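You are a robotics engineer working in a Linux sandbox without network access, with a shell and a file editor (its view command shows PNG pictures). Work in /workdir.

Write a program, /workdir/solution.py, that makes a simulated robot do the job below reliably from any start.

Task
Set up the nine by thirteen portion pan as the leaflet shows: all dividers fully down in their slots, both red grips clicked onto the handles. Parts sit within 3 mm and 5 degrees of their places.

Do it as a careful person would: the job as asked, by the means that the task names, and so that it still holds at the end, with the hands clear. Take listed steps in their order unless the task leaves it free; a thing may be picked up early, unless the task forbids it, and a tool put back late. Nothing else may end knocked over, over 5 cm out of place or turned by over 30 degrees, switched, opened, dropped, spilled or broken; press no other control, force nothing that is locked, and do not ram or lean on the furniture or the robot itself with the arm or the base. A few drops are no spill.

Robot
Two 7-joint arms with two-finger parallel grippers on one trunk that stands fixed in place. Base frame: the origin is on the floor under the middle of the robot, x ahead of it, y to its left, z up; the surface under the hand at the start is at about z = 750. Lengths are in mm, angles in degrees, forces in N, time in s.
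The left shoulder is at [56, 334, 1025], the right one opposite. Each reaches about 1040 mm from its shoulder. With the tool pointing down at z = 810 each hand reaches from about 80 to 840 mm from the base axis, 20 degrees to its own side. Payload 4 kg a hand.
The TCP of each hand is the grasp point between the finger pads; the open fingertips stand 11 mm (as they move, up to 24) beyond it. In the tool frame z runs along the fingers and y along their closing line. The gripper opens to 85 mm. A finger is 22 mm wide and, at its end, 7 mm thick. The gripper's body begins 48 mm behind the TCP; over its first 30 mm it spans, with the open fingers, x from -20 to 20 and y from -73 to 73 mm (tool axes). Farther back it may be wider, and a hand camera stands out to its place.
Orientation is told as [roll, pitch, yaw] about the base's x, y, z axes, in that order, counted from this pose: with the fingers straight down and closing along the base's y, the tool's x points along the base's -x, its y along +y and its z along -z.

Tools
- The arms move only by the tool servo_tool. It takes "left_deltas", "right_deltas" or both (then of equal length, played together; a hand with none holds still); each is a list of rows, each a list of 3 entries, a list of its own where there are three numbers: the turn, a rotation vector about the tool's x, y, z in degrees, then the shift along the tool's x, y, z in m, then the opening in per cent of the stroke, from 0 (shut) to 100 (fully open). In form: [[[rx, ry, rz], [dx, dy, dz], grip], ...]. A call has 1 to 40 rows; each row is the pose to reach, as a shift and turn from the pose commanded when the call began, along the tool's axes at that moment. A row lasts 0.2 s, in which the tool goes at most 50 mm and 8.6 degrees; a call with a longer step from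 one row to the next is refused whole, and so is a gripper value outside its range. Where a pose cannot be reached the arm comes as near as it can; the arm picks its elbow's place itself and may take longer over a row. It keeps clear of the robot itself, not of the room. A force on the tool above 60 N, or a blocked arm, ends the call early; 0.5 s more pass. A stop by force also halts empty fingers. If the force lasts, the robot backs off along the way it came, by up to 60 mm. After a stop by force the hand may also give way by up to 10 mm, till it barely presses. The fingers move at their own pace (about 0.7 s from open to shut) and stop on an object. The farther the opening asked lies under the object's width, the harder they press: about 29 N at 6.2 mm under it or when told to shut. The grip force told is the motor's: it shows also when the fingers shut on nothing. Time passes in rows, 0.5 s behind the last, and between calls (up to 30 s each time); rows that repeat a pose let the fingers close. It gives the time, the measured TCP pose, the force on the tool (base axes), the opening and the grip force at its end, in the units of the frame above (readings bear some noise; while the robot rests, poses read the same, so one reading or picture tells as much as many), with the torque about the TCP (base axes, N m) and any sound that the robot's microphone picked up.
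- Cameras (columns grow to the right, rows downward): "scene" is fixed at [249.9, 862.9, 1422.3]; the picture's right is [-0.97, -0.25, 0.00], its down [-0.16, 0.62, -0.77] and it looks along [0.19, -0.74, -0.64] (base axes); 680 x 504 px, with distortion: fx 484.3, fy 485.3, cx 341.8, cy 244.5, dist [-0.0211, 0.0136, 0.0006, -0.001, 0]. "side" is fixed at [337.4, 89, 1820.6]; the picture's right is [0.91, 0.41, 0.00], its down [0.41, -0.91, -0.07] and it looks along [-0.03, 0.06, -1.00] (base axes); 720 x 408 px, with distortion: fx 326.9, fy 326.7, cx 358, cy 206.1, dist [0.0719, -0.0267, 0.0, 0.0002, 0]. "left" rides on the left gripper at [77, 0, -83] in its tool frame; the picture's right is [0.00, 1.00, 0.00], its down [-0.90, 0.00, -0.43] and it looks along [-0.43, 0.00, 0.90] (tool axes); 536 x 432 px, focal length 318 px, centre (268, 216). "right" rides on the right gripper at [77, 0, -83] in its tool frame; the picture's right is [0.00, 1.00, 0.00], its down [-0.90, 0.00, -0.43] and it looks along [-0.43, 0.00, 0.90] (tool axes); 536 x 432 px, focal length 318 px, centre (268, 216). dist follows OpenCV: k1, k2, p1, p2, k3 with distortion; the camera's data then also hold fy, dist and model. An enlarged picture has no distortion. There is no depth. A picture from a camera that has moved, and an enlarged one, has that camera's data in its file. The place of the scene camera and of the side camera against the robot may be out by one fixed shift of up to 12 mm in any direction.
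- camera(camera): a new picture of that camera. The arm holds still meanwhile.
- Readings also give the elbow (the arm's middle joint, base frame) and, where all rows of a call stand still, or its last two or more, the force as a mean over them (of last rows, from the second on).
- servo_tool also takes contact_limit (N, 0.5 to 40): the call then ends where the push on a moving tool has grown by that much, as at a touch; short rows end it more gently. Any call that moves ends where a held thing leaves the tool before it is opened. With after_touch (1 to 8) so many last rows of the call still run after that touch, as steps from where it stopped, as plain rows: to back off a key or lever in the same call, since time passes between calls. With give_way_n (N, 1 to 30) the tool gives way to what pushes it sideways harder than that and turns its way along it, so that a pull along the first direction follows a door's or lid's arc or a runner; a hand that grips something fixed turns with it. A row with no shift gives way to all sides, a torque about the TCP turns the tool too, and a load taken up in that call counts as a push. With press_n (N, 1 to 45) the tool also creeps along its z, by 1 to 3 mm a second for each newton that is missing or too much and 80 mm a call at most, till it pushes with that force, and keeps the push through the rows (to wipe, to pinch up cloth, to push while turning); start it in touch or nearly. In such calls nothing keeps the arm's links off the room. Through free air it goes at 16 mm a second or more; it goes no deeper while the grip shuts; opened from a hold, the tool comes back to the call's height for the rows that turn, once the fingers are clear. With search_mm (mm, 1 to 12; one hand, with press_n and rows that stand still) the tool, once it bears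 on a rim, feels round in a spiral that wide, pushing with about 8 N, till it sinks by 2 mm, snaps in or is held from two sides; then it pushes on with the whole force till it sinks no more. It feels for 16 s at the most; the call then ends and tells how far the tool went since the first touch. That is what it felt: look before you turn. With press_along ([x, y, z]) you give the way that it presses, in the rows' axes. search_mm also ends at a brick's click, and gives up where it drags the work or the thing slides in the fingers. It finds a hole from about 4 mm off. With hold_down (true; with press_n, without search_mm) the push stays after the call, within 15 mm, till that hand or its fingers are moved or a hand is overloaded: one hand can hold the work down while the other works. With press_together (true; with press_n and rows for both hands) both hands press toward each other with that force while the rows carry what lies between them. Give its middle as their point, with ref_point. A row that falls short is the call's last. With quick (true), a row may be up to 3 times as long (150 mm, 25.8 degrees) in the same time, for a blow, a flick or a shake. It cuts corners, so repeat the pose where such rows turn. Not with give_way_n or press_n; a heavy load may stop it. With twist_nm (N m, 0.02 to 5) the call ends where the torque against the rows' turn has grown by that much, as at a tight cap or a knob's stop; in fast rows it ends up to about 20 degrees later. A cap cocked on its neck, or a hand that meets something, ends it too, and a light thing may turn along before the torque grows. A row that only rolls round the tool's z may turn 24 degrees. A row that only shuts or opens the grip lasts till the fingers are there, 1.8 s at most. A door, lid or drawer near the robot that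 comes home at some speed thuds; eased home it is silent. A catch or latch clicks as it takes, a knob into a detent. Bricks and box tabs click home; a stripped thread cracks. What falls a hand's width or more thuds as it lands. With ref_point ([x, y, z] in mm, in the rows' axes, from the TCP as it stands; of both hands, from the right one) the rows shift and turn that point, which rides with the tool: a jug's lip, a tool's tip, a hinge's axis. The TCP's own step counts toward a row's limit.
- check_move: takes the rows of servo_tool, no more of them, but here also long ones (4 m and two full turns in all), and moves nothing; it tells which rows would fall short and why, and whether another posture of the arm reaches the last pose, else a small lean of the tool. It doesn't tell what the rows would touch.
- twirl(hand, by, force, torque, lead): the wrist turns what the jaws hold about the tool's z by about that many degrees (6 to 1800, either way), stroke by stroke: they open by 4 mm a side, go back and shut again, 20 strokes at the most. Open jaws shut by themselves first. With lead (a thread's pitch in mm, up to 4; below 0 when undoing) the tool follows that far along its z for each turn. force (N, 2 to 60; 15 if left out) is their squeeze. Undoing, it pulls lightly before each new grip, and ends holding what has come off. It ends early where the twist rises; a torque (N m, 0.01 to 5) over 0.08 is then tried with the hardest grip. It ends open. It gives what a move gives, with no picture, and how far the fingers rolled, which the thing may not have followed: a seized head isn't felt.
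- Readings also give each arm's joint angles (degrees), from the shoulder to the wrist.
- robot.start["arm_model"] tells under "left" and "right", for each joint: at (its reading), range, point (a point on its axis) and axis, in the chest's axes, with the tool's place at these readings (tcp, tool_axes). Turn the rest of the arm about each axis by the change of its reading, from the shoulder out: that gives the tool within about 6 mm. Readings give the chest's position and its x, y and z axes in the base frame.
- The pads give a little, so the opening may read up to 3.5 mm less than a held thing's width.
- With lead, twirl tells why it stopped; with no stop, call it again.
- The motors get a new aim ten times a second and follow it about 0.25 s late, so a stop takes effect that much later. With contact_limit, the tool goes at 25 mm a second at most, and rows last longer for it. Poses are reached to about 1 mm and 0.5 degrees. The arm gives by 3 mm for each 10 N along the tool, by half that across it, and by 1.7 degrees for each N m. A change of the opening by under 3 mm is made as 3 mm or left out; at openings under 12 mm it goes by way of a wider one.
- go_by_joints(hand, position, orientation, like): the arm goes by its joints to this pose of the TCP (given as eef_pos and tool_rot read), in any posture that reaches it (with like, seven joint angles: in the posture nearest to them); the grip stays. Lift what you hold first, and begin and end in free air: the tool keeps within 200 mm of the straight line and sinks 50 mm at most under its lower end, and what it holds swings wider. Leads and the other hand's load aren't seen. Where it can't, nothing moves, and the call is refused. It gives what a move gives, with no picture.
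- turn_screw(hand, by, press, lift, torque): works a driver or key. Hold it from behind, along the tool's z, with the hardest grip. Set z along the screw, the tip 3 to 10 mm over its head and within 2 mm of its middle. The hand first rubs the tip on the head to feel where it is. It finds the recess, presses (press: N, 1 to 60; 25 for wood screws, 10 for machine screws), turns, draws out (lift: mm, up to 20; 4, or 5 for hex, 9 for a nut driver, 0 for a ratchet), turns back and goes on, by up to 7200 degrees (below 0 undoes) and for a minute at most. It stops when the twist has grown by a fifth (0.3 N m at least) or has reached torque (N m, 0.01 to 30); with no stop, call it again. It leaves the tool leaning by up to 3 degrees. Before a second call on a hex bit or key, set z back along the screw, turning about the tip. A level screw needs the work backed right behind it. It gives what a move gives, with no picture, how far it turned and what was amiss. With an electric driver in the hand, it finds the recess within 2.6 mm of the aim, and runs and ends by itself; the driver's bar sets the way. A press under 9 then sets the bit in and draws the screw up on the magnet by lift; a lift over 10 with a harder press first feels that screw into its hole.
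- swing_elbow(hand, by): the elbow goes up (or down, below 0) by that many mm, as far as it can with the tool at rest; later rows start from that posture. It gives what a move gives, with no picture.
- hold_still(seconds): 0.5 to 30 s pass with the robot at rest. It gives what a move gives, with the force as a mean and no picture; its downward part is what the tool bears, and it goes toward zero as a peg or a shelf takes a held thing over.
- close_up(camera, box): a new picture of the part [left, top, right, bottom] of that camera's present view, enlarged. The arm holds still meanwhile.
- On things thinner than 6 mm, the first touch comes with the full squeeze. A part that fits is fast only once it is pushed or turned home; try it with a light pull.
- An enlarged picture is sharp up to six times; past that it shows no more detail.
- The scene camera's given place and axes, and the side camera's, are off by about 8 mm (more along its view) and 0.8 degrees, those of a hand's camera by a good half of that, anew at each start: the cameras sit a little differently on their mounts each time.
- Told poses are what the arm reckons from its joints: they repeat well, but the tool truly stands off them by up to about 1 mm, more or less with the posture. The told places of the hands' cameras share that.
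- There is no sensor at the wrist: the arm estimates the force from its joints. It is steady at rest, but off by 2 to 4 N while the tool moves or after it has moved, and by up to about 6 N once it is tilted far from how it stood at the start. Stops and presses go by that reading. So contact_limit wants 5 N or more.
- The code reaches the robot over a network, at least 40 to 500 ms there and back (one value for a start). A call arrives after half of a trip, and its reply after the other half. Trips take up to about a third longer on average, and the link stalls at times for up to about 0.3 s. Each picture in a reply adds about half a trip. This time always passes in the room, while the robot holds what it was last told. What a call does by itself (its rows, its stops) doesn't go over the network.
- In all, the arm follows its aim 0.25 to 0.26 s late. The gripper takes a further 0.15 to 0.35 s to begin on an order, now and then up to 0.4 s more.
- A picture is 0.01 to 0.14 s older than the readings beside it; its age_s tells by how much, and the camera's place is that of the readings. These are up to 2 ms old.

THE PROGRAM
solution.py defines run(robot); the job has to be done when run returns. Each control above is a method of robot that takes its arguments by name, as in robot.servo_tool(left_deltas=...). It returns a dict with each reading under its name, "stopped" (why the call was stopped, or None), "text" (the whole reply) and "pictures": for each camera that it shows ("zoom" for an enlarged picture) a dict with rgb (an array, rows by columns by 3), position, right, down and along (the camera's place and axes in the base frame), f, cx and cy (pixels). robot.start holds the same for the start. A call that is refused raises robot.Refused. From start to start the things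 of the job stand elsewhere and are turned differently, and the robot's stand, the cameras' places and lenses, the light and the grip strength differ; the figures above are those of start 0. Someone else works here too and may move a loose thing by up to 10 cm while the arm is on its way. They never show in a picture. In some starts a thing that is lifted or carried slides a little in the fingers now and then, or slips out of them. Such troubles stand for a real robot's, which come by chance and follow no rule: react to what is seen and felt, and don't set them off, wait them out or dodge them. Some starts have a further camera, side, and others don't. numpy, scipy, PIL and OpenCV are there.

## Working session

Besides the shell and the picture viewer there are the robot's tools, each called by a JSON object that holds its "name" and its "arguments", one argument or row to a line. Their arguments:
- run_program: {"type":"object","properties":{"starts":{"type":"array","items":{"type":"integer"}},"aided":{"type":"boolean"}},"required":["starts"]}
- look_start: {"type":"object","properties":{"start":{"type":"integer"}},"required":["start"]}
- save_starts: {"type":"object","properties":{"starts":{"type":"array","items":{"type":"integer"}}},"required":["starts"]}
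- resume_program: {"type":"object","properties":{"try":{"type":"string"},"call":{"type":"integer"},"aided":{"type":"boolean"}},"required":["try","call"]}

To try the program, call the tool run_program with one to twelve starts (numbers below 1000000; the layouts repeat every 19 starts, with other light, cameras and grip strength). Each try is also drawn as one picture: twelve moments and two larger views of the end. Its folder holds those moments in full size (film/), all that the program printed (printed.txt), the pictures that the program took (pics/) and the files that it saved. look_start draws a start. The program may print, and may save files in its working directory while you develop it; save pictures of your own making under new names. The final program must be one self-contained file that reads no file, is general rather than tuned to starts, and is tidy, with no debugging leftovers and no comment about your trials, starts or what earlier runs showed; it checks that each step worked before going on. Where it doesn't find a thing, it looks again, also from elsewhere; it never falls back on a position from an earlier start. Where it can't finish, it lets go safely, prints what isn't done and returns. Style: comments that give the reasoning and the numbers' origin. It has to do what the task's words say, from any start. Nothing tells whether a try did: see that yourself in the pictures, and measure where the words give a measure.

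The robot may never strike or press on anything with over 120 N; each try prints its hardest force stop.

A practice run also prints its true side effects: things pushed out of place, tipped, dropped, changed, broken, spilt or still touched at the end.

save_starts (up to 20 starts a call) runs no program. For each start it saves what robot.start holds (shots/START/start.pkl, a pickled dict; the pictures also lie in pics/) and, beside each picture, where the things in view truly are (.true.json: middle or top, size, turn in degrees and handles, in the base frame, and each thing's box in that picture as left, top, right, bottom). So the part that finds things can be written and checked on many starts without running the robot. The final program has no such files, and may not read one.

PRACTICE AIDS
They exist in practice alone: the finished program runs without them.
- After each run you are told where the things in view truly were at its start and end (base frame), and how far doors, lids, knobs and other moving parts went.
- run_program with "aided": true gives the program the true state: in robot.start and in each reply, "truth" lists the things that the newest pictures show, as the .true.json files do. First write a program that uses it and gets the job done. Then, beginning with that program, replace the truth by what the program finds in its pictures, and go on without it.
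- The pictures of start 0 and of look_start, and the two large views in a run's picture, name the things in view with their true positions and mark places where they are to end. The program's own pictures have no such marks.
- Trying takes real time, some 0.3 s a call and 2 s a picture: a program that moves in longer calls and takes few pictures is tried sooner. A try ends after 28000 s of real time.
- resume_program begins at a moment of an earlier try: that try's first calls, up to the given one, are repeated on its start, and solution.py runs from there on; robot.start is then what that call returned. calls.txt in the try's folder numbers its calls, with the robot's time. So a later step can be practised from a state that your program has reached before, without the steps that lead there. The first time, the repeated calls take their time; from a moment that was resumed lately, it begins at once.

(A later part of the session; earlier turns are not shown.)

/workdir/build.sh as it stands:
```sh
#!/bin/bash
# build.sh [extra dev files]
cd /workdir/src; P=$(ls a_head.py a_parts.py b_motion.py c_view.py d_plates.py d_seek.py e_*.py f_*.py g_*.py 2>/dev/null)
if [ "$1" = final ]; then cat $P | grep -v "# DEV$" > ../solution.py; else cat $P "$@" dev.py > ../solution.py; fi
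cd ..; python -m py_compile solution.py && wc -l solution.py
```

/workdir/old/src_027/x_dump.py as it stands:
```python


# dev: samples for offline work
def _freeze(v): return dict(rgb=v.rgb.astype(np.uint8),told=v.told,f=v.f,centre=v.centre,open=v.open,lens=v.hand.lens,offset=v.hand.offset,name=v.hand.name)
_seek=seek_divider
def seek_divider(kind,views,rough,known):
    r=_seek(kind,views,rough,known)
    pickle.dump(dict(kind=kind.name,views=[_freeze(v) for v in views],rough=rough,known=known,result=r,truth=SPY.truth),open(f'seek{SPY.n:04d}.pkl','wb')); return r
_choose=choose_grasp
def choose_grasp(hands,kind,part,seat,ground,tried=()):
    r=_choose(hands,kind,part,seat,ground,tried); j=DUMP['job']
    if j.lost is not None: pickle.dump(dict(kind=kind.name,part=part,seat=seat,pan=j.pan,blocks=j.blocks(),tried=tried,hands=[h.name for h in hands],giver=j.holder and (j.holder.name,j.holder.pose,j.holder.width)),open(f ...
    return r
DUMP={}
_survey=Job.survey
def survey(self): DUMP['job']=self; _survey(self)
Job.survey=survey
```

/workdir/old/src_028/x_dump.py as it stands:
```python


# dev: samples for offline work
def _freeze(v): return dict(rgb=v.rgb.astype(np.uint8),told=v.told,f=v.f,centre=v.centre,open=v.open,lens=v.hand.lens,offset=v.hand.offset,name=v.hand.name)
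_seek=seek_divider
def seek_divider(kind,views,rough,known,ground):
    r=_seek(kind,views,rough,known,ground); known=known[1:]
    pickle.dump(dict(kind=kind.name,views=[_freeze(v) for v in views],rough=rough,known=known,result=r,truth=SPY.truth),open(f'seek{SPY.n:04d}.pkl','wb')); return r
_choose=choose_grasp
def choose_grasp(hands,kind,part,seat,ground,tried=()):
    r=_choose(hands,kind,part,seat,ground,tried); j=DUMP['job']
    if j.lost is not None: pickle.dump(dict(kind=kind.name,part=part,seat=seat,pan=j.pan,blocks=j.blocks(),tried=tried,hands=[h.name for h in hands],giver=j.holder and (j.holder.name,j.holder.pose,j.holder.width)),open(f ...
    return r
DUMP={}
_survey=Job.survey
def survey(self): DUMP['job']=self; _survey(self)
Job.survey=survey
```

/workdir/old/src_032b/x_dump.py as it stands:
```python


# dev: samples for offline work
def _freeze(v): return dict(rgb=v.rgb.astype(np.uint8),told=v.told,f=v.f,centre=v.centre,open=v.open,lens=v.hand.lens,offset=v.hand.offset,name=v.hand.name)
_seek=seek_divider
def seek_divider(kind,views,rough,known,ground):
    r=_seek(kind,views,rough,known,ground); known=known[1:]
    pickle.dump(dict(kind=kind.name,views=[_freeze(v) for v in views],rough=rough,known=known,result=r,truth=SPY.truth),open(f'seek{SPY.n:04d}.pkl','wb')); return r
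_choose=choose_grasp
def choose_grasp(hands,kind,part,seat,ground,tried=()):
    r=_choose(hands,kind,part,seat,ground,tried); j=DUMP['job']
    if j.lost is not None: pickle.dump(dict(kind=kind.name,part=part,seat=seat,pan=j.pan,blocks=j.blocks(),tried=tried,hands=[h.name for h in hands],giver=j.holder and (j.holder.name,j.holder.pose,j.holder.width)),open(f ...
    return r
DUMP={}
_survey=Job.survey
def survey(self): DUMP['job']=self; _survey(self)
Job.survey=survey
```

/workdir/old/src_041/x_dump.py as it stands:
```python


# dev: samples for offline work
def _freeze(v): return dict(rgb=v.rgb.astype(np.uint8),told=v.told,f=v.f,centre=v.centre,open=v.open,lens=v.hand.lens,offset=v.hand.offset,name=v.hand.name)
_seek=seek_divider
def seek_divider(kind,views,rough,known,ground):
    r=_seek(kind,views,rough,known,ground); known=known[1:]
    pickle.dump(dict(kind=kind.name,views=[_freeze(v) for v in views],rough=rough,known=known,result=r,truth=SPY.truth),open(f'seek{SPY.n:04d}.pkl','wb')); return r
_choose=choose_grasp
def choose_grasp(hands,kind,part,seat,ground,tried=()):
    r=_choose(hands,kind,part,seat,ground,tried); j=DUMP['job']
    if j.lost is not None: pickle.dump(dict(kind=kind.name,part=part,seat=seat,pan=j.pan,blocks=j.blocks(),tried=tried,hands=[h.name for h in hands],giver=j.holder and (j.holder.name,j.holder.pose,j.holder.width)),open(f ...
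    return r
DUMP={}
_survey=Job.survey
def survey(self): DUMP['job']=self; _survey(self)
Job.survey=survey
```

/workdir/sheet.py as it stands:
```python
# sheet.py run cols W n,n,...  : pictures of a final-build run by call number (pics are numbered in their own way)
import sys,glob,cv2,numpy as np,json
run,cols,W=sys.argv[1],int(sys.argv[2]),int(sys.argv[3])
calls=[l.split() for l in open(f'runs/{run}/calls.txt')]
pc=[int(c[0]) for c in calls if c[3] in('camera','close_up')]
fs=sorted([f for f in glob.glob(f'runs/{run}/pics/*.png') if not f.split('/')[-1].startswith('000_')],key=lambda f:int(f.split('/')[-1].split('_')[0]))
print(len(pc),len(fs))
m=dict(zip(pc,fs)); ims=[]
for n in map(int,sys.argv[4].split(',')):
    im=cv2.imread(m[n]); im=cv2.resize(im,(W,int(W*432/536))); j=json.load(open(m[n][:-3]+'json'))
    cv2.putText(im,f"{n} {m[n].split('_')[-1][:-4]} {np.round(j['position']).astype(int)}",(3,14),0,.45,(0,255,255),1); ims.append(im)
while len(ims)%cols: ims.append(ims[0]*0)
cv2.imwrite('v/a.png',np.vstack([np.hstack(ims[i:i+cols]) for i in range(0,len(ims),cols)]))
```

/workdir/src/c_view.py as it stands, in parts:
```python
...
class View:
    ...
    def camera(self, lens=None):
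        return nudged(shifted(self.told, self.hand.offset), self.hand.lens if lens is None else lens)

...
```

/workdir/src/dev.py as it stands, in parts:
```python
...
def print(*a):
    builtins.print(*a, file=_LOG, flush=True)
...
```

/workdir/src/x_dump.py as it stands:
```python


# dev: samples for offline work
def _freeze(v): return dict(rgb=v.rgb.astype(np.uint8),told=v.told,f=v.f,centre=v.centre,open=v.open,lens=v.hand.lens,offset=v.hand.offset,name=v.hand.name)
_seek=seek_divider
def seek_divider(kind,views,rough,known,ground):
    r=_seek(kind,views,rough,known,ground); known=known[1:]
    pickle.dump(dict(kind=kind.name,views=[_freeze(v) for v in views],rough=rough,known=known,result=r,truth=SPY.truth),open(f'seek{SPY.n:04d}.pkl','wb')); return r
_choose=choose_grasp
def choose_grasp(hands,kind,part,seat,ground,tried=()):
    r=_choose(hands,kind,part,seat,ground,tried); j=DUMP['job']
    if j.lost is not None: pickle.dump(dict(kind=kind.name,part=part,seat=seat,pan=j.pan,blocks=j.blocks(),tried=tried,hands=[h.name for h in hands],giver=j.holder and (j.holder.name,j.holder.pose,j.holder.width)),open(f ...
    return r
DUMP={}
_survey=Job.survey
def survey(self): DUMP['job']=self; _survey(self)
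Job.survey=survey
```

{"name": "run_program", "arguments": {
  "starts": [5001,5002,5003,5004,5005,5006,5007,5008,5009,5010,5011,5012]
}}

```text
start 5001: the program ran to its end; ended at 1041 s after 473 calls; force stops 0; side effects: none; picture: runs/045_start5001/film.png
truly, at the start (base frame, mm): portion pan middle [599.0, -41.0, 789.0], turned -90.0 degrees; long divider middle [549.0, 292.0, 793.0], turned 0.0 degrees; long divider middle [549.0, 252.0, 793.0], turned 0.0 degrees; long divider middle [549.0, 212.0, 793.0], turned 0.0 degrees; short divider middle [491.0, -291.0, 793.0], turned 0.0 degrees; short divider middle [491.0, -321.0, 793.0], turned 0.0 degrees; short divider middle [491.0, -351.0, 793.0], turned 0.0 degrees; short divider middle [491.0, -381.0, 793.0], turned 0.0 degrees; short divider middle [491.0, -411.0, 793.0], turned 0.0 degrees; short divider middle [491.0, -441.0, 793.0], turned 0.0 degrees; silicone grip middle [397.0, 99.0, 771.0], turned -16.0 degrees; silicone grip middle [448.0, -135.0, 771.0], turned 13.0 degrees; long divider holder middle [549.0, 252.0, 773.0], turned -90.0 degrees; short divider holder middle [491.0, -366.0, 773.0], turned -90.0 degrees; beech pastry board middle [549.0, -63.0, 756.0], turned -90.0 degrees; pan leaflet middle [862.0, -93.0, 883.0], turned -90.0 degrees
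truly, at the end (base frame, mm): portion pan middle [600.0, -41.0, 789.0], turned -90.0 degrees; long divider middle [543.0, -41.0, 789.0], turned -90.0 degrees; long divider middle [600.0, -41.0, 789.0], turned -90.0 degrees; long divider middle [657.0, -41.0, 789.0], turned -90.0 degrees; short divider middle [600.0, 78.0, 789.0], turned 0.0 degrees; short divider middle [599.0, 31.0, 789.0], turned 0.0 degrees; short divider middle [600.0, -17.0, 789.0], turned 0.0 degrees; short divider middle [600.0, -64.0, 789.0], turned 0.0 degrees; short divider middle [600.0, -111.0, 789.0], turned 0.0 degrees; short divider middle [600.0, -158.0, 789.0], turned 0.0 degrees; silicone grip middle [600.0, 159.0, 812.0], turned -90.0 degrees; silicone grip middle [600.0, -241.0, 812.0], turned 90.0 degrees; short divider holder middle [491.0, -366.0, 773.0], turned -90.0 degrees; plastic measure middle [610.0, -734.0, 753.0], turned 178.0 degrees
the short divider is not where it was in the fingers; trying again
All nine dividers are down in their slots and both grips have clicked on.

start 5002: the program ran to its end; ended at 1032 s after 484 calls; force stops 0; side effects: none; picture: runs/045_start5002/film.png
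truly, at the start (base frame, mm): portion pan middle [498.0, 202.0, 789.0], turned -89.0 degrees; long divider middle [444.0, 535.0, 793.0], turned 1.0 degrees; long divider middle [445.0, 495.0, 793.0], turned 1.0 degrees; long divider middle [445.0, 455.0, 793.0], turned 1.0 degrees; short divider middle [394.0, -49.0, 793.0], turned 1.0 degrees; short divider middle [394.0, -79.0, 793.0], turned 1.0 degrees; short divider middle [394.0, -109.0, 793.0], turned 1.0 degrees; short divider middle [395.0, -139.0, 793.0], turned 1.0 degrees; short divider middle [395.0, -169.0, 793.0], turned 1.0 degrees; short divider middle [396.0, -199.0, 793.0], turned 1.0 degrees; silicone grip middle [317.0, 246.0, 771.0], turned -44.0 degrees; silicone grip middle [302.0, 56.0, 771.0], turned -176.0 degrees; long divider holder middle [445.0, 495.0, 773.0], turned -89.0 degrees; short divider holder middle [395.0, -124.0, 773.0], turned -89.0 degrees; beech pastry board middle [449.0, 180.0, 756.0], turned -89.0 degrees; pan leaflet middle [773.0, 181.0, 883.0], turned -97.0 degrees
truly, at the end (base frame, mm): portion pan middle [499.0, 202.0, 789.0], turned -89.0 degrees; long divider middle [441.0, 201.0, 789.0], turned -89.0 degrees; long divider middle [498.0, 202.0, 789.0], turned -89.0 degrees; long divider middle [556.0, 203.0, 789.0], turned -89.0 degrees; short divider middle [497.0, 320.0, 789.0], turned 1.0 degrees; short divider middle [498.0, 273.0, 789.0], turned 1.0 degrees; short divider middle [498.0, 226.0, 789.0], turned 1.0 degrees; short divider middle [499.0, 178.0, 789.0], turned 1.0 degrees; short divider middle [500.0, 132.0, 789.0], turned 1.0 degrees; short divider middle [501.0, 84.0, 789.0], turned 1.0 degrees; silicone grip middle [496.0, 402.0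, 812.0], turned -90.0 degrees; silicone grip middle [501.0, 2.0, 812.0], turned -89.0 degrees; long divider holder middle [445.0, 494.0, 773.0], turned -89.0 degrees; plastic measure middle [510.0, -534.0, 753.0], turned 178.0 degrees; plastic measure middle [670.0, -642.0, 753.0], turned -5.0 degrees; plastic measure middle [690.0, -511.0, 752.0], turned 10.0 degrees
a short divider slipped out of the right hand; trying again
All nine dividers are down in their slots and both grips have clicked on.

start 5003: the program ran to its end; ended at 859 s after 434 calls; force stops 0; side effects: none; picture: runs/045_start5003/film.png
truly, at the start (base frame, mm): portion pan middle [595.0, 34.0, 789.0], turned -90.0 degrees; long divider middle [547.0, 368.0, 793.0], turned 0.0 degrees; long divider middle [547.0, 328.0, 793.0], turned 0.0 degrees; long divider middle [547.0, 288.0, 793.0], turned 0.0 degrees; short divider middle [486.0, -215.0, 793.0], turned 0.0 degrees; short divider middle [485.0, -245.0, 793.0], turned 0.0 degrees; short divider middle [485.0, -275.0, 793.0], turned 0.0 degrees; short divider middle [485.0, -305.0, 793.0], turned 0.0 degrees; short divider middle [485.0, -335.0, 793.0], turned 0.0 degrees; short divider middle [485.0, -365.0, 793.0], turned 0.0 degrees; silicone grip middle [386.0, 135.0, 771.0], turned 17.0 degrees; silicone grip middle [418.0, -19.0, 771.0], turned -59.0 degrees; short divider holder middle [485.0, -290.0, 773.0], turned -90.0 degrees; beech pastry board middle [545.0, 13.0, 756.0], turned -90.0 degrees; long divider holder middle [547.0, 328.0, 773.0], turned -90.0 degrees
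truly, at the end (base frame, mm): portion pan middle [596.0, 34.0, 789.0], turned -90.0 degrees; long divider middle [539.0, 35.0, 789.0], turned -90.0 degrees; long divider middle [596.0, 34.0, 789.0], turned -90.0 degrees; long divider middle [653.0, 34.0, 789.0], turned -90.0 degrees; short divider middle [597.0, 152.0, 789.0], turned -1.0 degrees; short divider middle [597.0, 105.0, 789.0], turned 0.0 degrees; short divider middle [597.0, 58.0, 789.0], turned 0.0 degrees; short divider middle [597.0, 11.0, 789.0], turned 0.0 degrees; short divider middle [596.0, -36.0, 789.0], turned 0.0 degrees; short divider middle [596.0, -83.0, 789.0], turned 0.0 degrees; silicone grip middle [598.0, 234.0, 812.0], turned 90.0 degrees; silicone grip middle [595.0, -166.0, 812.0], turned -90.0 degrees; plastic measure middle [610.0, -684.0, 753.0], turned 178.0 degrees; long divider holder middle [547.0, 328.0, 773.0], turned -90.0 degrees; short divider holder middle [485.0, -289.0, 773.0], turned -90.0 degrees
All nine dividers are down in their slots and both grips have clicked on.

start 5004: the program ran to its end; ended at 1034 s after 528 calls; force stops 0; side effects: none; picture: runs/045_start5004/film.png
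truly, at the start (base frame, mm): portion pan middle [498.0, 48.0, 789.0], turned -89.0 degrees; long divider middle [443.0, 380.0, 793.0], turned 1.0 degrees; long divider middle [444.0, 340.0, 793.0], turned 1.0 degrees; long divider middle [444.0, 300.0, 793.0], turned 1.0 degrees; short divider middle [393.0, -204.0, 793.0], turned 1.0 degrees; short divider middle [393.0, -234.0, 793.0], turned 1.0 degrees; short divider middle [393.0, -264.0, 793.0], turned 1.0 degrees; short divider middle [394.0, -294.0, 793.0], turned 1.0 degrees; short divider middle [394.0, -324.0, 793.0], turned 1.0 degrees; short divider middle [395.0, -354.0, 793.0], turned 1.0 degrees; silicone grip middle [275.0, 124.0, 771.0], turned 1.0 degrees; silicone grip middle [294.0, -141.0, 771.0], turned -128.0 degrees; short divider holder middle [394.0, -279.0, 773.0], turned -89.0 degrees; beech pastry board middle [448.0, 25.0, 756.0], turned -89.0 degrees; long divider holder middle [444.0, 340.0, 773.0], turned -89.0 degrees; pan leaflet middle [787.0, 37.0, 883.0], turned -92.0 degrees
truly, at the end (base frame, mm): portion pan middle [498.0, 48.0, 789.0], turned -89.0 degrees; long divider middle [441.0, 47.0, 789.0], turned -89.0 degrees; long divider middle [498.0, 48.0, 789.0], turned -89.0 degrees; long divider middle [556.0, 49.0, 789.0], turned -89.0 degrees; short divider middle [496.0, 166.0, 789.0], turned 1.0 degrees; short divider middle [497.0, 119.0, 789.0], turned 1.0 degrees; short divider middle [498.0, 72.0, 789.0], turned 1.0 degrees; short divider middle [499.0, 25.0, 789.0], turned 1.0 degrees; short divider middle [499.0, -23.0, 789.0], turned 1.0 degrees; short divider middle [501.0, -70.0, 789.0], turned 1.0 degrees; silicone grip middle [496.0, 248.0, 812.0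], turned 91.0 degrees; silicone grip middle [501.0, -152.0, 812.0], turned -89.0 degrees; plastic measure middle [510.0, -684.0, 753.0], turned 178.0 degrees; long divider holder middle [444.0, 346.0, 773.0], turned -88.0 degrees; plastic measure middle [690.0, -660.0, 752.0], turned 10.0 degrees; plastic measure middle [670.0, -792.0, 753.0], turned -5.0 degrees
the divider does not enter its slot; trying again
All nine dividers are down in their slots and both grips have clicked on.

start 5005: the program ran to its end; ended at 1031 s after 430 calls; force stops 0; side effects: none; picture: runs/045_start5005/film.png
truly, at the start (base frame, mm): portion pan middle [446.0, 0.0, 789.0], turned -90.0 degrees; long divider middle [396.0, 333.0, 793.0], turned 0.0 degrees; long divider middle [396.0, 293.0, 793.0], turned 0.0 degrees; long divider middle [396.0, 253.0, 793.0], turned 0.0 degrees; short divider middle [338.0, -250.0, 793.0], turned 0.0 degrees; short divider middle [338.0, -280.0, 793.0], turned 0.0 degrees; short divider middle [338.0, -310.0, 793.0], turned 0.0 degrees; short divider middle [338.0, -340.0, 793.0], turned 0.0 degrees; short divider middle [338.0, -370.0, 793.0], turned 0.0 degrees; short divider middle [338.0, -400.0, 793.0], turned 0.0 degrees; silicone grip middle [222.0, 71.0, 771.0], turned -11.0 degrees; silicone grip middle [241.0, -101.0, 771.0], turned -159.0 degrees; short divider holder middle [338.0, -325.0, 773.0], turned -90.0 degrees; beech pastry board middle [396.0, -22.0, 756.0], turned -90.0 degrees; long divider holder middle [396.0, 293.0, 773.0], turned -90.0 degrees; pan leaflet middle [726.0, 8.0, 883.0], turned -82.0 degrees
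truly, at the end (base frame, mm): portion pan middle [447.0, 0.0, 789.0], turned -90.0 degrees; long divider middle [389.0, 0.0, 789.0], turned -90.0 degrees; long divider middle [446.0, 0.0, 789.0], turned -90.0 degrees; long divider middle [504.0, 0.0, 789.0], turned -90.0 degrees; short divider middle [446.0, 117.0, 789.0], turned 0.0 degrees; short divider middle [446.0, 70.0, 789.0], turned 0.0 degrees; short divider middle [447.0, 23.0, 789.0], turned 0.0 degrees; short divider middle [447.0, -24.0, 789.0], turned 0.0 degrees; short divider middle [447.0, -71.0, 789.0], turned 0.0 degrees; short divider middle [447.0, -118.0, 789.0], turned 0.0 degrees; silicone grip middle [446.0, 200.0, 812.0], turned -89.0 degrees; silicone grip middle [447.0, -200.0, 812.0], turned -90.0 degrees; plastic measure middle [460.0, -734.0, 753.0], turned 178.0 degrees; plastic measure middle [640.0, -711.0, 752.0], turned 10.0 degrees; short divider holder middle [338.0, -325.0, 773.0], turned -90.0 degrees; long divider holder middle [396.0, 293.0, 773.0], turned -90.0 degrees
All nine dividers are down in their slots and both grips have clicked on.

start 5006: the program ran to its end; ended at 898 s after 438 calls; force stops 0; side effects: none; picture: runs/045_start5006/film.png
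truly, at the start (base frame, mm): portion pan middle [595.0, 93.0, 789.0], turned -90.0 degrees; long divider middle [545.0, 426.0, 793.0], turned 0.0 degrees; long divider middle [545.0, 386.0, 793.0], turned 0.0 degrees; long divider middle [545.0, 346.0, 793.0], turned 0.0 degrees; short divider middle [487.0, -157.0, 793.0], turned 0.0 degrees; short divider middle [487.0, -187.0, 793.0], turned 0.0 degrees; short divider middle [487.0, -217.0, 793.0], turned 0.0 degrees; short divider middle [487.0, -247.0, 793.0], turned 0.0 degrees; short divider middle [487.0, -277.0, 793.0], turned 0.0 degrees; short divider middle [487.0, -307.0, 793.0], turned 0.0 degrees; silicone grip middle [399.0, 112.0, 771.0], turned 48.0 degrees; silicone grip middle [404.0, -81.0, 771.0], turned 88.0 degrees; short divider holder middle [487.0, -232.0, 773.0], turned -90.0 degrees; beech pastry board middle [545.0, 71.0, 756.0], turned -90.0 degrees; long divider holder middle [545.0, 386.0, 773.0], turned -90.0 degrees; pan leaflet middle [889.0, 89.0, 883.0], turned -85.0 degrees
truly, at the end (base frame, mm): portion pan middle [596.0, 93.0, 789.0], turned -90.0 degrees; long divider middle [539.0, 93.0, 789.0], turned -90.0 degrees; long divider middle [596.0, 93.0, 789.0], turned -90.0 degrees; long divider middle [653.0, 93.0, 789.0], turned -90.0 degrees; short divider middle [596.0, 211.0, 789.0], turned 0.0 degrees; short divider middle [596.0, 164.0, 789.0], turned 0.0 degrees; short divider middle [596.0, 117.0, 789.0], turned 0.0 degrees; short divider middle [596.0, 70.0, 789.0], turned 0.0 degrees; short divider middle [596.0, 22.0, 789.0], turned 0.0 degrees; short divider middle [596.0, -25.0, 789.0], turned 0.0 degrees; silicone grip middle [595.0, 293.0, 812.0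], turned 90.0 degrees; silicone grip middle [596.0, -107.0, 812.0], turned 90.0 degrees; plastic measure middle [610.0, -634.0, 753.0], turned 178.0 degrees; long divider holder middle [545.0, 387.0, 773.0], turned -90.0 degrees
a long divider slipped out of the left hand; trying again
All nine dividers are down in their slots and both grips have clicked on.

start 5007: the program ran to its end; ended at 926 s after 448 calls; force stops 0; side effects: none; picture: runs/045_start5007/film.png
truly, at the start (base frame, mm): portion pan middle [502.0, 185.0, 789.0], turned -90.0 degrees; long divider middle [450.0, 517.0, 793.0], turned 0.0 degrees; long divider middle [450.0, 477.0, 793.0], turned 0.0 degrees; long divider middle [450.0, 437.0, 793.0], turned 0.0 degrees; short divider middle [395.0, -66.0, 793.0], turned 0.0 degrees; short divider middle [395.0, -96.0, 793.0], turned 0.0 degrees; short divider middle [395.0, -126.0, 793.0], turned 0.0 degrees; short divider middle [395.0, -156.0, 793.0], turned 0.0 degrees; short divider middle [395.0, -186.0, 793.0], turned 0.0 degrees; short divider middle [396.0, -216.0, 793.0], turned 0.0 degrees; silicone grip middle [306.0, 319.0, 771.0], turned 73.0 degrees; silicone grip middle [311.0, 119.0, 771.0], turned -79.0 degrees; long divider holder middle [450.0, 477.0, 773.0], turned -90.0 degrees; short divider holder middle [395.0, -141.0, 773.0], turned -90.0 degrees; beech pastry board middle [452.0, 162.0, 756.0], turned -90.0 degrees; pan leaflet middle [790.0, 163.0, 883.0], turned -98.0 degrees
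truly, at the end (base frame, mm): portion pan middle [502.0, 185.0, 789.0], turned -90.0 degrees; long divider middle [445.0, 184.0, 789.0], turned -90.0 degrees; long divider middle [502.0, 185.0, 789.0], turned -90.0 degrees; long divider middle [559.0, 185.0, 789.0], turned -90.0 degrees; short divider middle [502.0, 303.0, 789.0], turned 0.0 degrees; short divider middle [502.0, 256.0, 789.0], turned 0.0 degrees; short divider middle [502.0, 208.0, 789.0], turned 0.0 degrees; short divider middle [502.0, 161.0, 789.0], turned 0.0 degrees; short divider middle [503.0, 114.0, 789.0], turned 0.0 degrees; short divider middle [503.0, 67.0, 789.0], turned 0.0 degrees; silicone grip middle [501.0, 385.0, 812.0], turned 90.0 degrees; silicone grip middle [503.0, -15.0, 812.0], turned -90.0 degrees; long divider holder middle [450.0, 478.0, 773.0], turned -90.0 degrees; plastic measure middle [510.0, -534.0, 753.0], turned 178.0 degrees
All nine dividers are down in their slots and both grips have clicked on.

start 5008: the program ran to its end; ended at 1424 s after 602 calls; force stops 0; side effects: none; picture: runs/045_start5008/film.png
truly, at the start (base frame, mm): portion pan middle [501.0, 137.0, 789.0], turned -90.0 degrees; long divider middle [450.0, 470.0, 793.0], turned 0.0 degrees; long divider middle [450.0, 430.0, 793.0], turned 0.0 degrees; long divider middle [450.0, 390.0, 793.0], turned 0.0 degrees; short divider middle [393.0, -113.0, 793.0], turned 0.0 degrees; short divider middle [393.0, -143.0, 793.0], turned 0.0 degrees; short divider middle [394.0, -173.0, 793.0], turned 0.0 degrees; short divider middle [394.0, -203.0, 793.0], turned 0.0 degrees; short divider middle [394.0, -233.0, 793.0], turned 0.0 degrees; short divider middle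 [394.0, -263.0, 793.0], turned 0.0 degrees; silicone grip middle [318.0, 270.0, 771.0], turned 163.0 degrees; silicone grip middle [338.0, 6.0, 771.0], turned 167.0 degrees; short divider holder middle [394.0, -188.0, 773.0], turned -90.0 degrees; beech pastry board middle [451.0, 115.0, 756.0], turned -90.0 degrees; long divider holder middle [450.0, 430.0, 773.0], turned -90.0 degrees; pan leaflet middle [772.0, 157.0, 883.0], turned -94.0 degrees
truly, at the end (base frame, mm): portion pan middle [502.0, 138.0, 789.0], turned -90.0 degrees; long divider middle [444.0, 138.0, 789.0], turned -90.0 degrees; long divider middle [502.0, 138.0, 789.0], turned -90.0 degrees; long divider middle [559.0, 138.0, 789.0], turned -90.0 degrees; short divider middle [502.0, 256.0, 789.0], turned 0.0 degrees; short divider middle [502.0, 208.0, 789.0], turned 0.0 degrees; short divider middle [502.0, 161.0, 789.0], turned 0.0 degrees; short divider middle [501.0, 114.0, 789.0], turned 0.0 degrees; short divider middle [501.0, 67.0, 789.0], turned 0.0 degrees; short divider middle [502.0, 20.0, 789.0], turned 0.0 degrees; silicone grip middle [502.0, 338.0, 812.0], turned 90.0 degrees; silicone grip middle [502.0, -62.0, 812.0], turned 90.0 degrees; plastic measure middle [510.0, -634.0, 753.0], turned 178.0 degrees; long divider holder middle [451.0, 431.0, 773.0], turned -90.0 degrees; plastic measure middle [690.0, -610.0, 752.0], turned 10.0 degrees; plastic measure middle [670.0, -742.0, 753.0], turned -5.0 degrees
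the divider does not enter its slot; trying again
the grip is not home in its place; trying again
All nine dividers are down in their slots and both grips have clicked on.

start 5009: the program ran to its end; ended at 959 s after 439 calls; force stops 0; side effects: none; picture: runs/045_start5009/film.png
truly, at the start (base frame, mm): portion pan middle [499.0, 212.0, 789.0], turned -90.0 degrees; long divider middle [451.0, 545.0, 793.0], turned 0.0 degrees; long divider middle [451.0, 505.0, 793.0], turned 0.0 degrees; long divider middle [451.0, 465.0, 793.0], turned 0.0 degrees; short divider middle [389.0, -38.0, 793.0], turned 0.0 degrees; short divider middle [389.0, -68.0, 793.0], turned 0.0 degrees; short divider middle [389.0, -98.0, 793.0], turned 0.0 degrees; short divider middle [388.0, -128.0, 793.0], turned 0.0 degrees; short divider middle [388.0, -158.0, 793.0], turned 0.0 degrees; short divider middle [388.0, -188.0, 793.0], turned 0.0 degrees; silicone grip middle [311.0, 333.0, 771.0], turned -59.0 degrees; silicone grip middle [313.0, 106.0, 771.0], turned 0.0 degrees; long divider holder middle [451.0, 505.0, 773.0], turned -90.0 degrees; beech pastry board middle [449.0, 190.0, 756.0], turned -90.0 degrees; short divider holder middle [389.0, -113.0, 773.0], turned -90.0 degrees; pan leaflet middle [769.0, 152.0, 883.0], turned -89.0 degrees
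truly, at the end (base frame, mm): portion pan middle [499.0, 212.0, 789.0], turned -90.0 degrees; long divider middle [443.0, 212.0, 789.0], turned -90.0 degrees; long divider middle [499.0, 212.0, 789.0], turned -90.0 degrees; long divider middle [557.0, 211.0, 789.0], turned -90.0 degrees; short divider middle [501.0, 330.0, 789.0], turned -1.0 degrees; short divider middle [500.0, 282.0, 789.0], turned -1.0 degrees; short divider middle [500.0, 235.0, 789.0], turned -1.0 degrees; short divider middle [500.0, 188.0, 789.0], turned 0.0 degrees; short divider middle [499.0, 141.0, 789.0], turned 0.0 degrees; short divider middle [499.0, 94.0, 789.0], turned 0.0 degrees; silicone grip middle [501.0, 412.0, 812.0], turned -91.0 degrees; silicone grip middle [498.0, 12.0, 812.0], turned 90.0 degrees; long divider holder middle [451.0, 505.0, 773.0], turned -90.0 degrees; plastic measure middle [510.0, -584.0, 753.0], turned 178.0 degrees; plastic measure middle [670.0, -692.0, 753.0], turned -5.0 degrees; plastic measure middle [690.0, -561.0, 752.0], turned 10.0 degrees
All nine dividers are down in their slots and both grips have clicked on.

start 5010: the program ran to its end; ended at 981 s after 471 calls; force stops 0; side effects: none; picture: runs/045_start5010/film.png
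truly, at the start (base frame, mm): portion pan middle [645.0, 143.0, 789.0], turned -90.0 degrees; long divider middle [595.0, 476.0, 793.0], turned 0.0 degrees; long divider middle [595.0, 436.0, 793.0], turned 0.0 degrees; long divider middle [595.0, 396.0, 793.0], turned 0.0 degrees; short divider middle [537.0, -107.0, 793.0], turned 0.0 degrees; short divider middle [537.0, -137.0, 793.0], turned 0.0 degrees; short divider middle [537.0, -167.0, 793.0], turned 0.0 degrees; short divider middle [537.0, -197.0, 793.0], turned 0.0 degrees; short divider middle [537.0, -227.0, 793.0], turned 0.0 degrees; short divider middle [537.0, -257.0, 793.0], turned 0.0 degrees; silicone grip middle [472.0, 221.0, 771.0], turned 141.0 degrees; silicone grip middle [435.0, 101.0, 771.0], turned 1.0 degrees; long divider holder middle [595.0, 436.0, 773.0], turned -90.0 degrees; beech pastry board middle [595.0, 121.0, 756.0], turned -90.0 degrees; short divider holder middle [537.0, -182.0, 773.0], turned -90.0 degrees
truly, at the end (base frame, mm): portion pan middle [646.0, 143.0, 789.0], turned -90.0 degrees; long divider middle [589.0, 143.0, 789.0], turned -90.0 degrees; long divider middle [646.0, 143.0, 789.0], turned -90.0 degrees; long divider middle [703.0, 143.0, 789.0], turned -90.0 degrees; short divider middle [646.0, 261.0, 789.0], turned 0.0 degrees; short divider middle [646.0, 214.0, 789.0], turned 0.0 degrees; short divider middle [646.0, 166.0, 789.0], turned 0.0 degrees; short divider middle [646.0, 119.0, 789.0], turned 0.0 degrees; short divider middle [646.0, 72.0, 789.0], turned 0.0 degrees; short divider middle [646.0, 25.0, 789.0], turned 0.0 degrees; silicone grip middle [646.0, 343.0, 812.0], turned 90.0 degrees; silicone grip middle [646.0, -57.0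, 812.0], turned -90.0 degrees; long divider holder middle [595.0, 436.0, 773.0], turned -90.0 degrees; plastic measure middle [660.0, -584.0, 753.0], turned 178.0 degrees
a short divider slipped out of the left hand; trying again
a short divider slipped out of the right hand; trying again
All nine dividers are down in their slots and both grips have clicked on.

start 5011: the program ran to its end; ended at 924 s after 430 calls; force stops 0; side effects: none; picture: runs/045_start5011/film.png
truly, at the start (base frame, mm): portion pan middle [595.0, 194.0, 789.0], turned -90.0 degrees; long divider middle [543.0, 527.0, 793.0], turned 0.0 degrees; long divider middle [543.0, 487.0, 793.0], turned 0.0 degrees; long divider middle [543.0, 447.0, 793.0], turned 0.0 degrees; short divider middle [490.0, -57.0, 793.0], turned 0.0 degrees; short divider middle [490.0, -87.0, 793.0], turned 0.0 degrees; short divider middle [490.0, -117.0, 793.0], turned 0.0 degrees; short divider middle [490.0, -147.0, 793.0], turned 0.0 degrees; short divider middle [491.0, -177.0, 793.0], turned 0.0 degrees; short divider middle [491.0, -207.0, 793.0], turned 0.0 degrees; silicone grip middle [410.0, 256.0, 771.0], turned 0.0 degrees; silicone grip middle [394.0, 9.0, 771.0], turned 121.0 degrees; beech pastry board middle [546.0, 172.0, 756.0], turned -90.0 degrees; long divider holder middle [543.0, 487.0, 773.0], turned -90.0 degrees; short divider holder middle [490.0, -132.0, 773.0], turned -90.0 degrees
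truly, at the end (base frame, mm): portion pan middle [596.0, 194.0, 789.0], turned -89.0 degrees; long divider middle [539.0, 194.0, 789.0], turned -89.0 degrees; long divider middle [596.0, 194.0, 789.0], turned -89.0 degrees; long divider middle [653.0, 195.0, 789.0], turned -89.0 degrees; short divider middle [595.0, 312.0, 789.0], turned 1.0 degrees; short divider middle [596.0, 264.0, 789.0], turned 1.0 degrees; short divider middle [596.0, 218.0, 789.0], turned 1.0 degrees; short divider middle [596.0, 170.0, 789.0], turned 1.0 degrees; short divider middle [597.0, 123.0, 789.0], turned 1.0 degrees; short divider middle [598.0, 76.0, 789.0], turned 1.0 degrees; silicone grip middle [594.0, 394.0, 812.0], turned 91.0 degrees; silicone grip middle [598.0, -6.0, 812.0], turned 91.0 degrees; long divider holder middle [543.0, 487.0, 773.0], turned -90.0 degrees; plastic measure middle [610.0, -584.0, 753.0], turned 178.0 degrees
the grip is no longer where it was; trying again
All nine dividers are down in their slots and both grips have clicked on.

start 5012: the program ran to its end; ended at 1055 s after 433 calls; force stops 0; side effects: none; picture: runs/045_start5012/film.png
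truly, at the start (base frame, mm): portion pan middle [454.0, 71.0, 789.0], turned -91.0 degrees; long divider middle [407.0, 405.0, 793.0], turned -1.0 degrees; long divider middle [407.0, 365.0, 793.0], turned -1.0 degrees; long divider middle [406.0, 325.0, 793.0], turned -1.0 degrees; short divider middle [343.0, -178.0, 793.0], turned -1.0 degrees; short divider middle [343.0, -208.0, 793.0], turned -1.0 degrees; short divider middle [342.0, -238.0, 793.0], turned -1.0 degrees; short divider middle [342.0, -268.0, 793.0], turned -1.0 degrees; short divider middle [342.0, -298.0, 793.0], turned -1.0 degrees; short divider middle [341.0, -328.0, 793.0], turned -1.0 degrees; silicone grip middle [277.0, 96.0, 771.0], turned -109.0 degrees; silicone grip middle [247.0, -60.0, 771.0], turned 60.0 degrees; beech pastry board middle [404.0, 50.0, 756.0], turned -91.0 degrees; short divider holder middle [342.0, -253.0, 773.0], turned -91.0 degrees; long divider holder middle [407.0, 365.0, 773.0], turned -91.0 degrees; pan leaflet middle [749.0, 83.0, 883.0], turned -83.0 degrees
truly, at the end (base frame, mm): portion pan middle [454.0, 71.0, 789.0], turned -91.0 degrees; long divider middle [397.0, 72.0, 789.0], turned -91.0 degrees; long divider middle [454.0, 71.0, 789.0], turned -91.0 degrees; long divider middle [511.0, 71.0, 789.0], turned -91.0 degrees; short divider middle [456.0, 190.0, 789.0], turned -1.0 degrees; short divider middle [455.0, 142.0, 789.0], turned -1.0 degrees; short divider middle [455.0, 95.0, 789.0], turned -1.0 degrees; short divider middle [454.0, 48.0, 789.0], turned -1.0 degrees; short divider middle [453.0, 1.0, 789.0], turned -1.0 degrees; short divider middle [453.0, -47.0, 789.0], turned -1.0 degrees; silicone grip middle [456.0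, 271.0, 812.0], turned -91.0 degrees; silicone grip middle [452.0, -129.0, 812.0], turned 90.0 degrees; plastic measure middle [460.0, -634.0, 753.0], turned 178.0 degrees; plastic measure middle [640.0, -611.0, 752.0], turned 10.0 degrees; long divider holder middle [407.0, 366.0, 773.0], turned -91.0 degrees; plastic measure middle [620.0, -742.0, 753.0], turned -5.0 degrees
All nine dividers are down in their slots and both grips have clicked on.
```

```bash
cd /workdir; for r in 045_start5004 045_start5008; do echo $r; awk '{c=substr($4,1,2); if($4=="close_up")c="Z"; else if($4=="camera")c="C"; else if($4=="servo_tool")c="."; else if($4=="go_by_joints")c="j"; else c="k"; printf "%s", c; if($1%100==0) printf " %d\n",$1}' runs/$r/calls.txt; echo; done
```

```text
045_start5004
jj.C.C.C.C.C.C.C..C.C.C.C.C..C.C...C.C..C......ZZ.ZZ.ZZ.ZZ.ZZ.ZZ..............C.C..C......ZZ.ZZ.ZZ.Z 100
Z.ZZ.ZZ.ZZ.ZZ.ZZ.ZZ.ZZ.ZZ.ZZ.ZZ.ZZ.ZZ.ZZ.ZZ.ZZ.ZZ.ZZ.ZZ.ZZ.ZZ....C...C.C..C..C..ZZ.ZZ.ZZ............ 200
..C.C.j.C......ZZ.ZZ.ZZ..............C.C.C..C.C..C......ZZ.ZZ.ZZ.ZZ.............C.j.C..C......ZZ.ZZ. 300
ZZ.............C.C.j.C......ZZ.ZZ.ZZ.............C.C.j.C.......ZZ.ZZ.ZZ.............C.C.j.C.......ZZ 400
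.ZZ.ZZ..............C.C.j.C......ZZ.ZZ.ZZ.............C.C..C..C.C.Z.Z.Z.Z.....Z.Z..Z..Z..Z...Z.Z.C.C 500
..Z.Z.Z..Z.....Z.Z..Z...Z.Z.
045_start5008
jj.C.C.C.C.C.C.C..C.C.C.C.C.C..C..C.C..C.......ZZ.ZZ.ZZ..............C.C.j.C......ZZ.ZZ.ZZ.......... 100
....C.C..C......ZZ.ZZ.ZZ.ZZ..............C.C.C..C.C...C......ZZ.ZZ.ZZ.ZZ.ZZ.ZZ.ZZ.ZZ.ZZ.ZZ.ZZ.ZZ.ZZ. 200
ZZ.ZZ.ZZ.ZZ.ZZ.ZZ.ZZ.ZZ.ZZ.ZZ.ZZ.ZZ.ZZ..ZZ....C..C.C.C.C..ZZ.ZZ.ZZ.ZZ..ZZ.............C.C..C.......Z 300
Z.ZZ.ZZ.ZZ.............C.C.j.C......ZZ.ZZ.ZZ.ZZ...............C.C.j.C......ZZ.ZZ.ZZ..............C.C 400
.j.C.......ZZ.ZZ.ZZ..............C.C.j.C......ZZ.ZZ.ZZ..............C.C..C..C..C..Z.Z.Z.Z.....Z.Z... 500
Z..Z..Z..Z..Z....Z.Z.............C..C.Z.Z.Z.Z.....Z.Z..Z..Z..Z...Z.Z..C.C..Z.Z.Z.Z.....Z.Z..Z...Z.Z. 600
j.
```

```bash
cd /workdir && python sheet.py 045_start5004 4 400 91,92,103,104,106,107,118,119 && cp v/a.png v/b.png && python sheet.py 045_start5008 4 400 162,163,171,172,174,175,186,187 && python -c "
import cv2,numpy as np
cv2.imwrite('v/a.png',np.vstack([cv2.imread('v/b.png'),cv2.imread('v/a.png')]))"
```

```text
186 186
209 209
```

View /workdir/v/a.png

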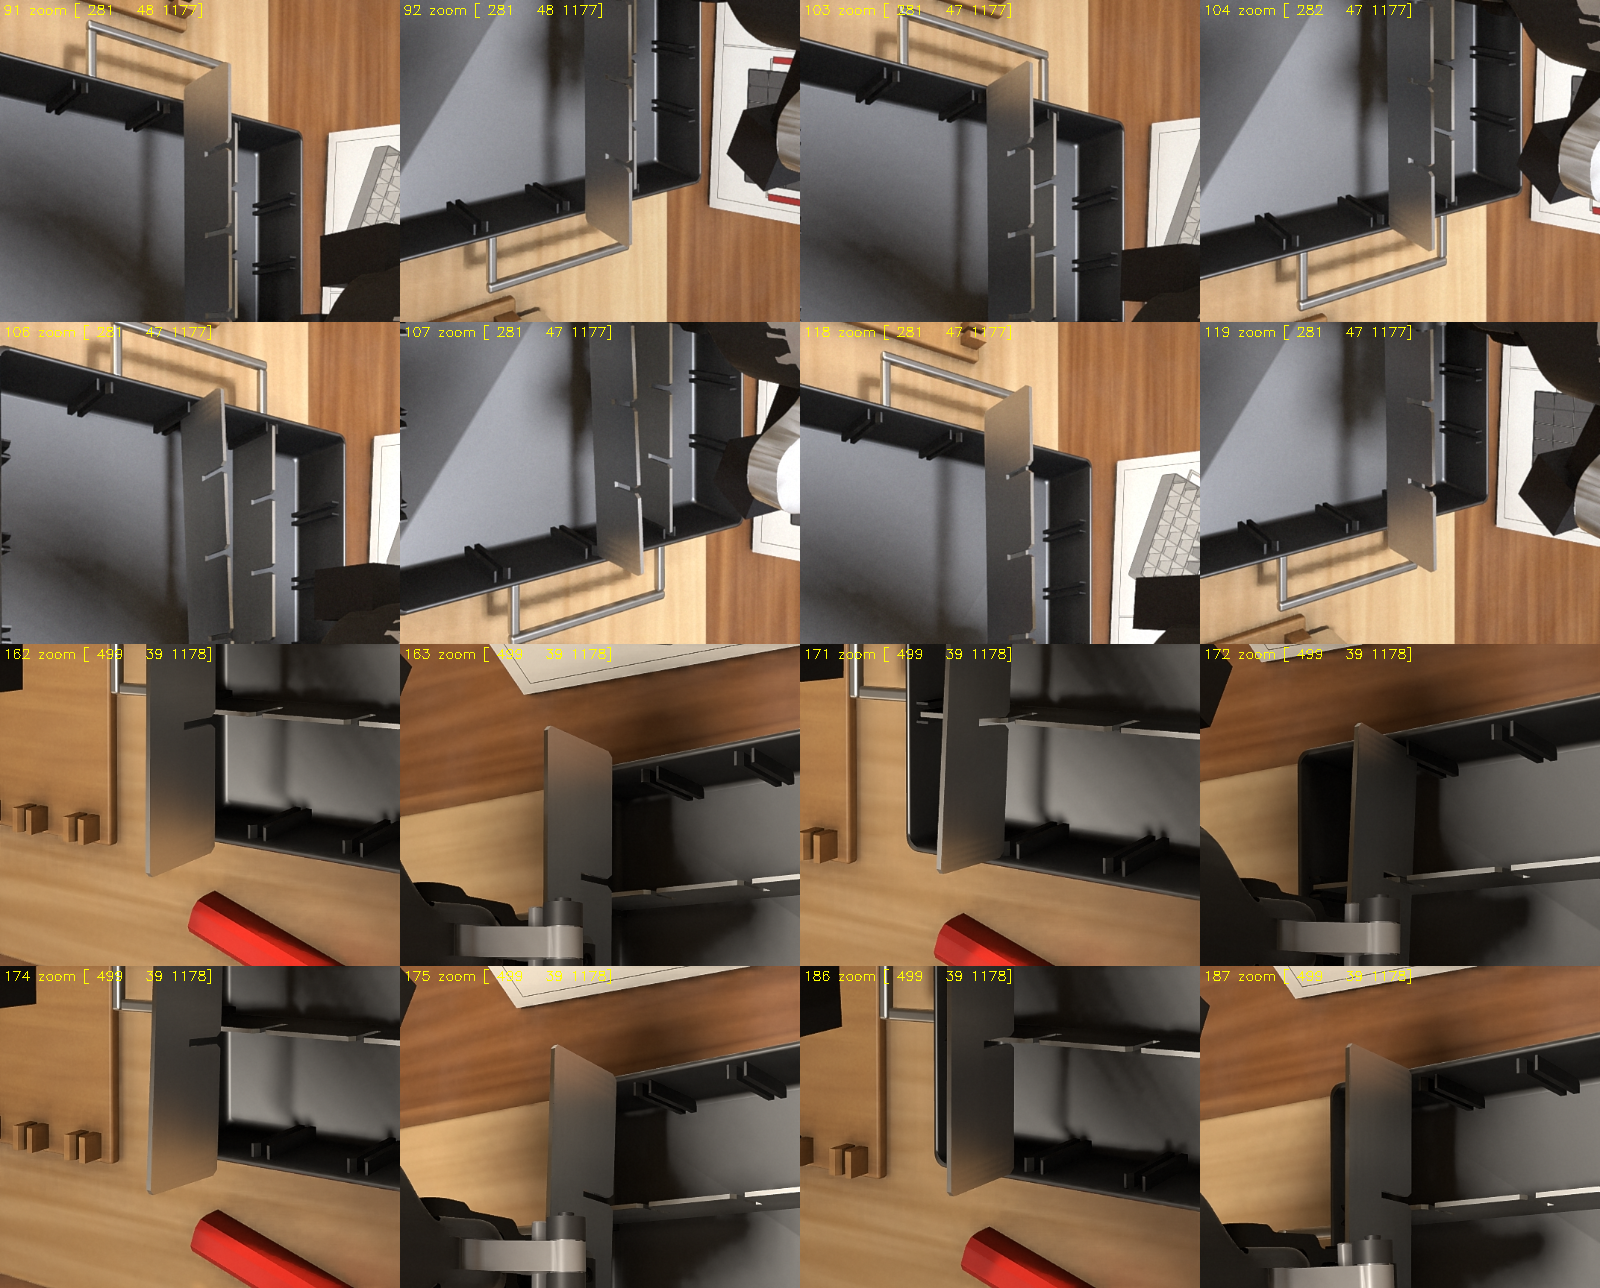

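```bash
cd /workdir && ./build.sh x_dump.py
```

```text
2395 solution.py
```

{"name": "run_program", "arguments": {
  "starts": [5004,5008],
  "aided": true
}}

```text
start 5004: the program ran to its end; ended at 982 s after 464 calls; force stops 0; side effects: none; picture: runs/046_start5004/film.png
truly, at the start (base frame, mm): portion pan middle [498.0, 48.0, 789.0], turned -89.0 degrees; long divider middle [443.0, 380.0, 793.0], turned 1.0 degrees; long divider middle [444.0, 340.0, 793.0], turned 1.0 degrees; long divider middle [444.0, 300.0, 793.0], turned 1.0 degrees; short divider middle [393.0, -204.0, 793.0], turned 1.0 degrees; short divider middle [393.0, -234.0, 793.0], turned 1.0 degrees; short divider middle [393.0, -264.0, 793.0], turned 1.0 degrees; short divider middle [394.0, -294.0, 793.0], turned 1.0 degrees; short divider middle [394.0, -324.0, 793.0], turned 1.0 degrees; short divider middle [395.0, -354.0, 793.0], turned 1.0 degrees; silicone grip middle [275.0, 124.0, 771.0], turned 1.0 degrees; silicone grip middle [294.0, -141.0, 771.0], turned -128.0 degrees; short divider holder middle [394.0, -279.0, 773.0], turned -89.0 degrees; beech pastry board middle [448.0, 25.0, 756.0], turned -89.0 degrees; long divider holder middle [444.0, 340.0, 773.0], turned -89.0 degrees; pan leaflet middle [787.0, 37.0, 883.0], turned -92.0 degrees
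truly, at the end (base frame, mm): portion pan middle [498.0, 48.0, 789.0], turned -89.0 degrees; long divider middle [442.0, 47.0, 789.0], turned -89.0 degrees; long divider middle [499.0, 48.0, 789.0], turned -89.0 degrees; long divider middle [556.0, 49.0, 789.0], turned -89.0 degrees; short divider middle [497.0, 166.0, 789.0], turned 1.0 degrees; short divider middle [497.0, 119.0, 789.0], turned 1.0 degrees; short divider middle [498.0, 71.0, 789.0], turned 1.0 degrees; short divider middle [500.0, 25.0, 789.0], turned 1.0 degrees; short divider middle [500.0, -22.0, 789.0], turned 1.0 degrees; short divider middle [501.0, -70.0, 789.0], turned 1.0 degrees; silicone grip middle [496.0, 248.0, 812.0], turned 91.0 degrees; silicone grip middle [501.0, -152.0, 812.0], turned -89.0 degrees; plastic measure middle [510.0, -684.0, 753.0], turned 178.0 degrees; long divider holder middle [444.0, 342.0, 773.0], turned -88.0 degrees; plastic measure middle [690.0, -660.0, 752.0], turned 10.0 degrees; plastic measure middle [670.0, -792.0, 753.0], turned -5.0 degrees
a long divider slipped out of the left hand; trying again
All nine dividers are down in their slots and both grips have clicked on.

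start 5008: the program ran to its end; ended at 1150 s after 443 calls; force stops 0; side effects: none; picture: runs/046_start5008/film.png
truly, at the start (base frame, mm): portion pan middle [501.0, 137.0, 789.0], turned -90.0 degrees; long divider middle [450.0, 470.0, 793.0], turned 0.0 degrees; long divider middle [450.0, 430.0, 793.0], turned 0.0 degrees; long divider middle [450.0, 390.0, 793.0], turned 0.0 degrees; short divider middle [393.0, -113.0, 793.0], turned 0.0 degrees; short divider middle [393.0, -143.0, 793.0], turned 0.0 degrees; short divider middle [394.0, -173.0, 793.0], turned 0.0 degrees; short divider middle [394.0, -203.0, 793.0], turned 0.0 degrees; short divider middle [394.0, -233.0, 793.0], turned 0.0 degrees; short divider middle [394.0, -263.0, 793.0], turned 0.0 degrees; silicone grip middle [318.0, 270.0, 771.0], turned 163.0 degrees; silicone grip middle [338.0, 6.0, 771.0], turned 167.0 degrees; short divider holder middle [394.0, -188.0, 773.0], turned -90.0 degrees; beech pastry board middle [451.0, 115.0, 756.0], turned -90.0 degrees; long divider holder middle [450.0, 430.0, 773.0], turned -90.0 degrees; pan leaflet middle [772.0, 157.0, 883.0], turned -94.0 degrees
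truly, at the end (base frame, mm): portion pan middle [501.0, 138.0, 789.0], turned -90.0 degrees; long divider middle [444.0, 137.0, 789.0], turned -90.0 degrees; long divider middle [501.0, 138.0, 789.0], turned -90.0 degrees; long divider middle [559.0, 138.0, 789.0], turned -90.0 degrees; short divider middle [501.0, 256.0, 789.0], turned 0.0 degrees; short divider middle [501.0, 208.0, 789.0], turned 0.0 degrees; short divider middle [502.0, 161.0, 789.0], turned 0.0 degrees; short divider middle [502.0, 113.0, 789.0], turned 0.0 degrees; short divider middle [501.0, 67.0, 789.0], turned 0.0 degrees; short divider middle [502.0, 19.0, 789.0], turned 0.0 degrees; silicone grip middle [501.0, 338.0, 812.0], turned 90.0 degrees; silicone grip middle [502.0, -62.0, 812.0], turned 90.0 degrees; plastic measure middle [510.0, -634.0, 753.0], turned 178.0 degrees; long divider holder middle [450.0, 432.0, 773.0], turned -90.0 degrees; plastic measure middle [690.0, -610.0, 752.0], turned 10.0 degrees; plastic measure middle [670.0, -742.0, 753.0], turned -5.0 degrees
the grip is no longer where it was; trying again
All nine dividers are down in their slots and both grips have clicked on.
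```

```bash
cd /workdir && cat > solution.py <<'EOF'
import numpy as np
from scipy.spatial.transform import Rotation
def run(robot):
    r=robot.hold_still(seconds=0.5)
    for h in ('left','right'): print(h,r[h+'_eef_pos'],r[h+'_tool_rot'],r[h+'_grip_width'],r[h+'_wrist_force'],r[h+'_joint angles'])
    for cam in ('left','right'):
        o=robot.camera(camera=cam)
        for t in o.get('truth') or []:
            if 'divider' in t['name'] and t['centre'][2]>800 or 'portion' in t['name']: print(cam,{k:v for k,v in t.items() if k not in('box','handles')})
EOF
```

```text
(no output)
```

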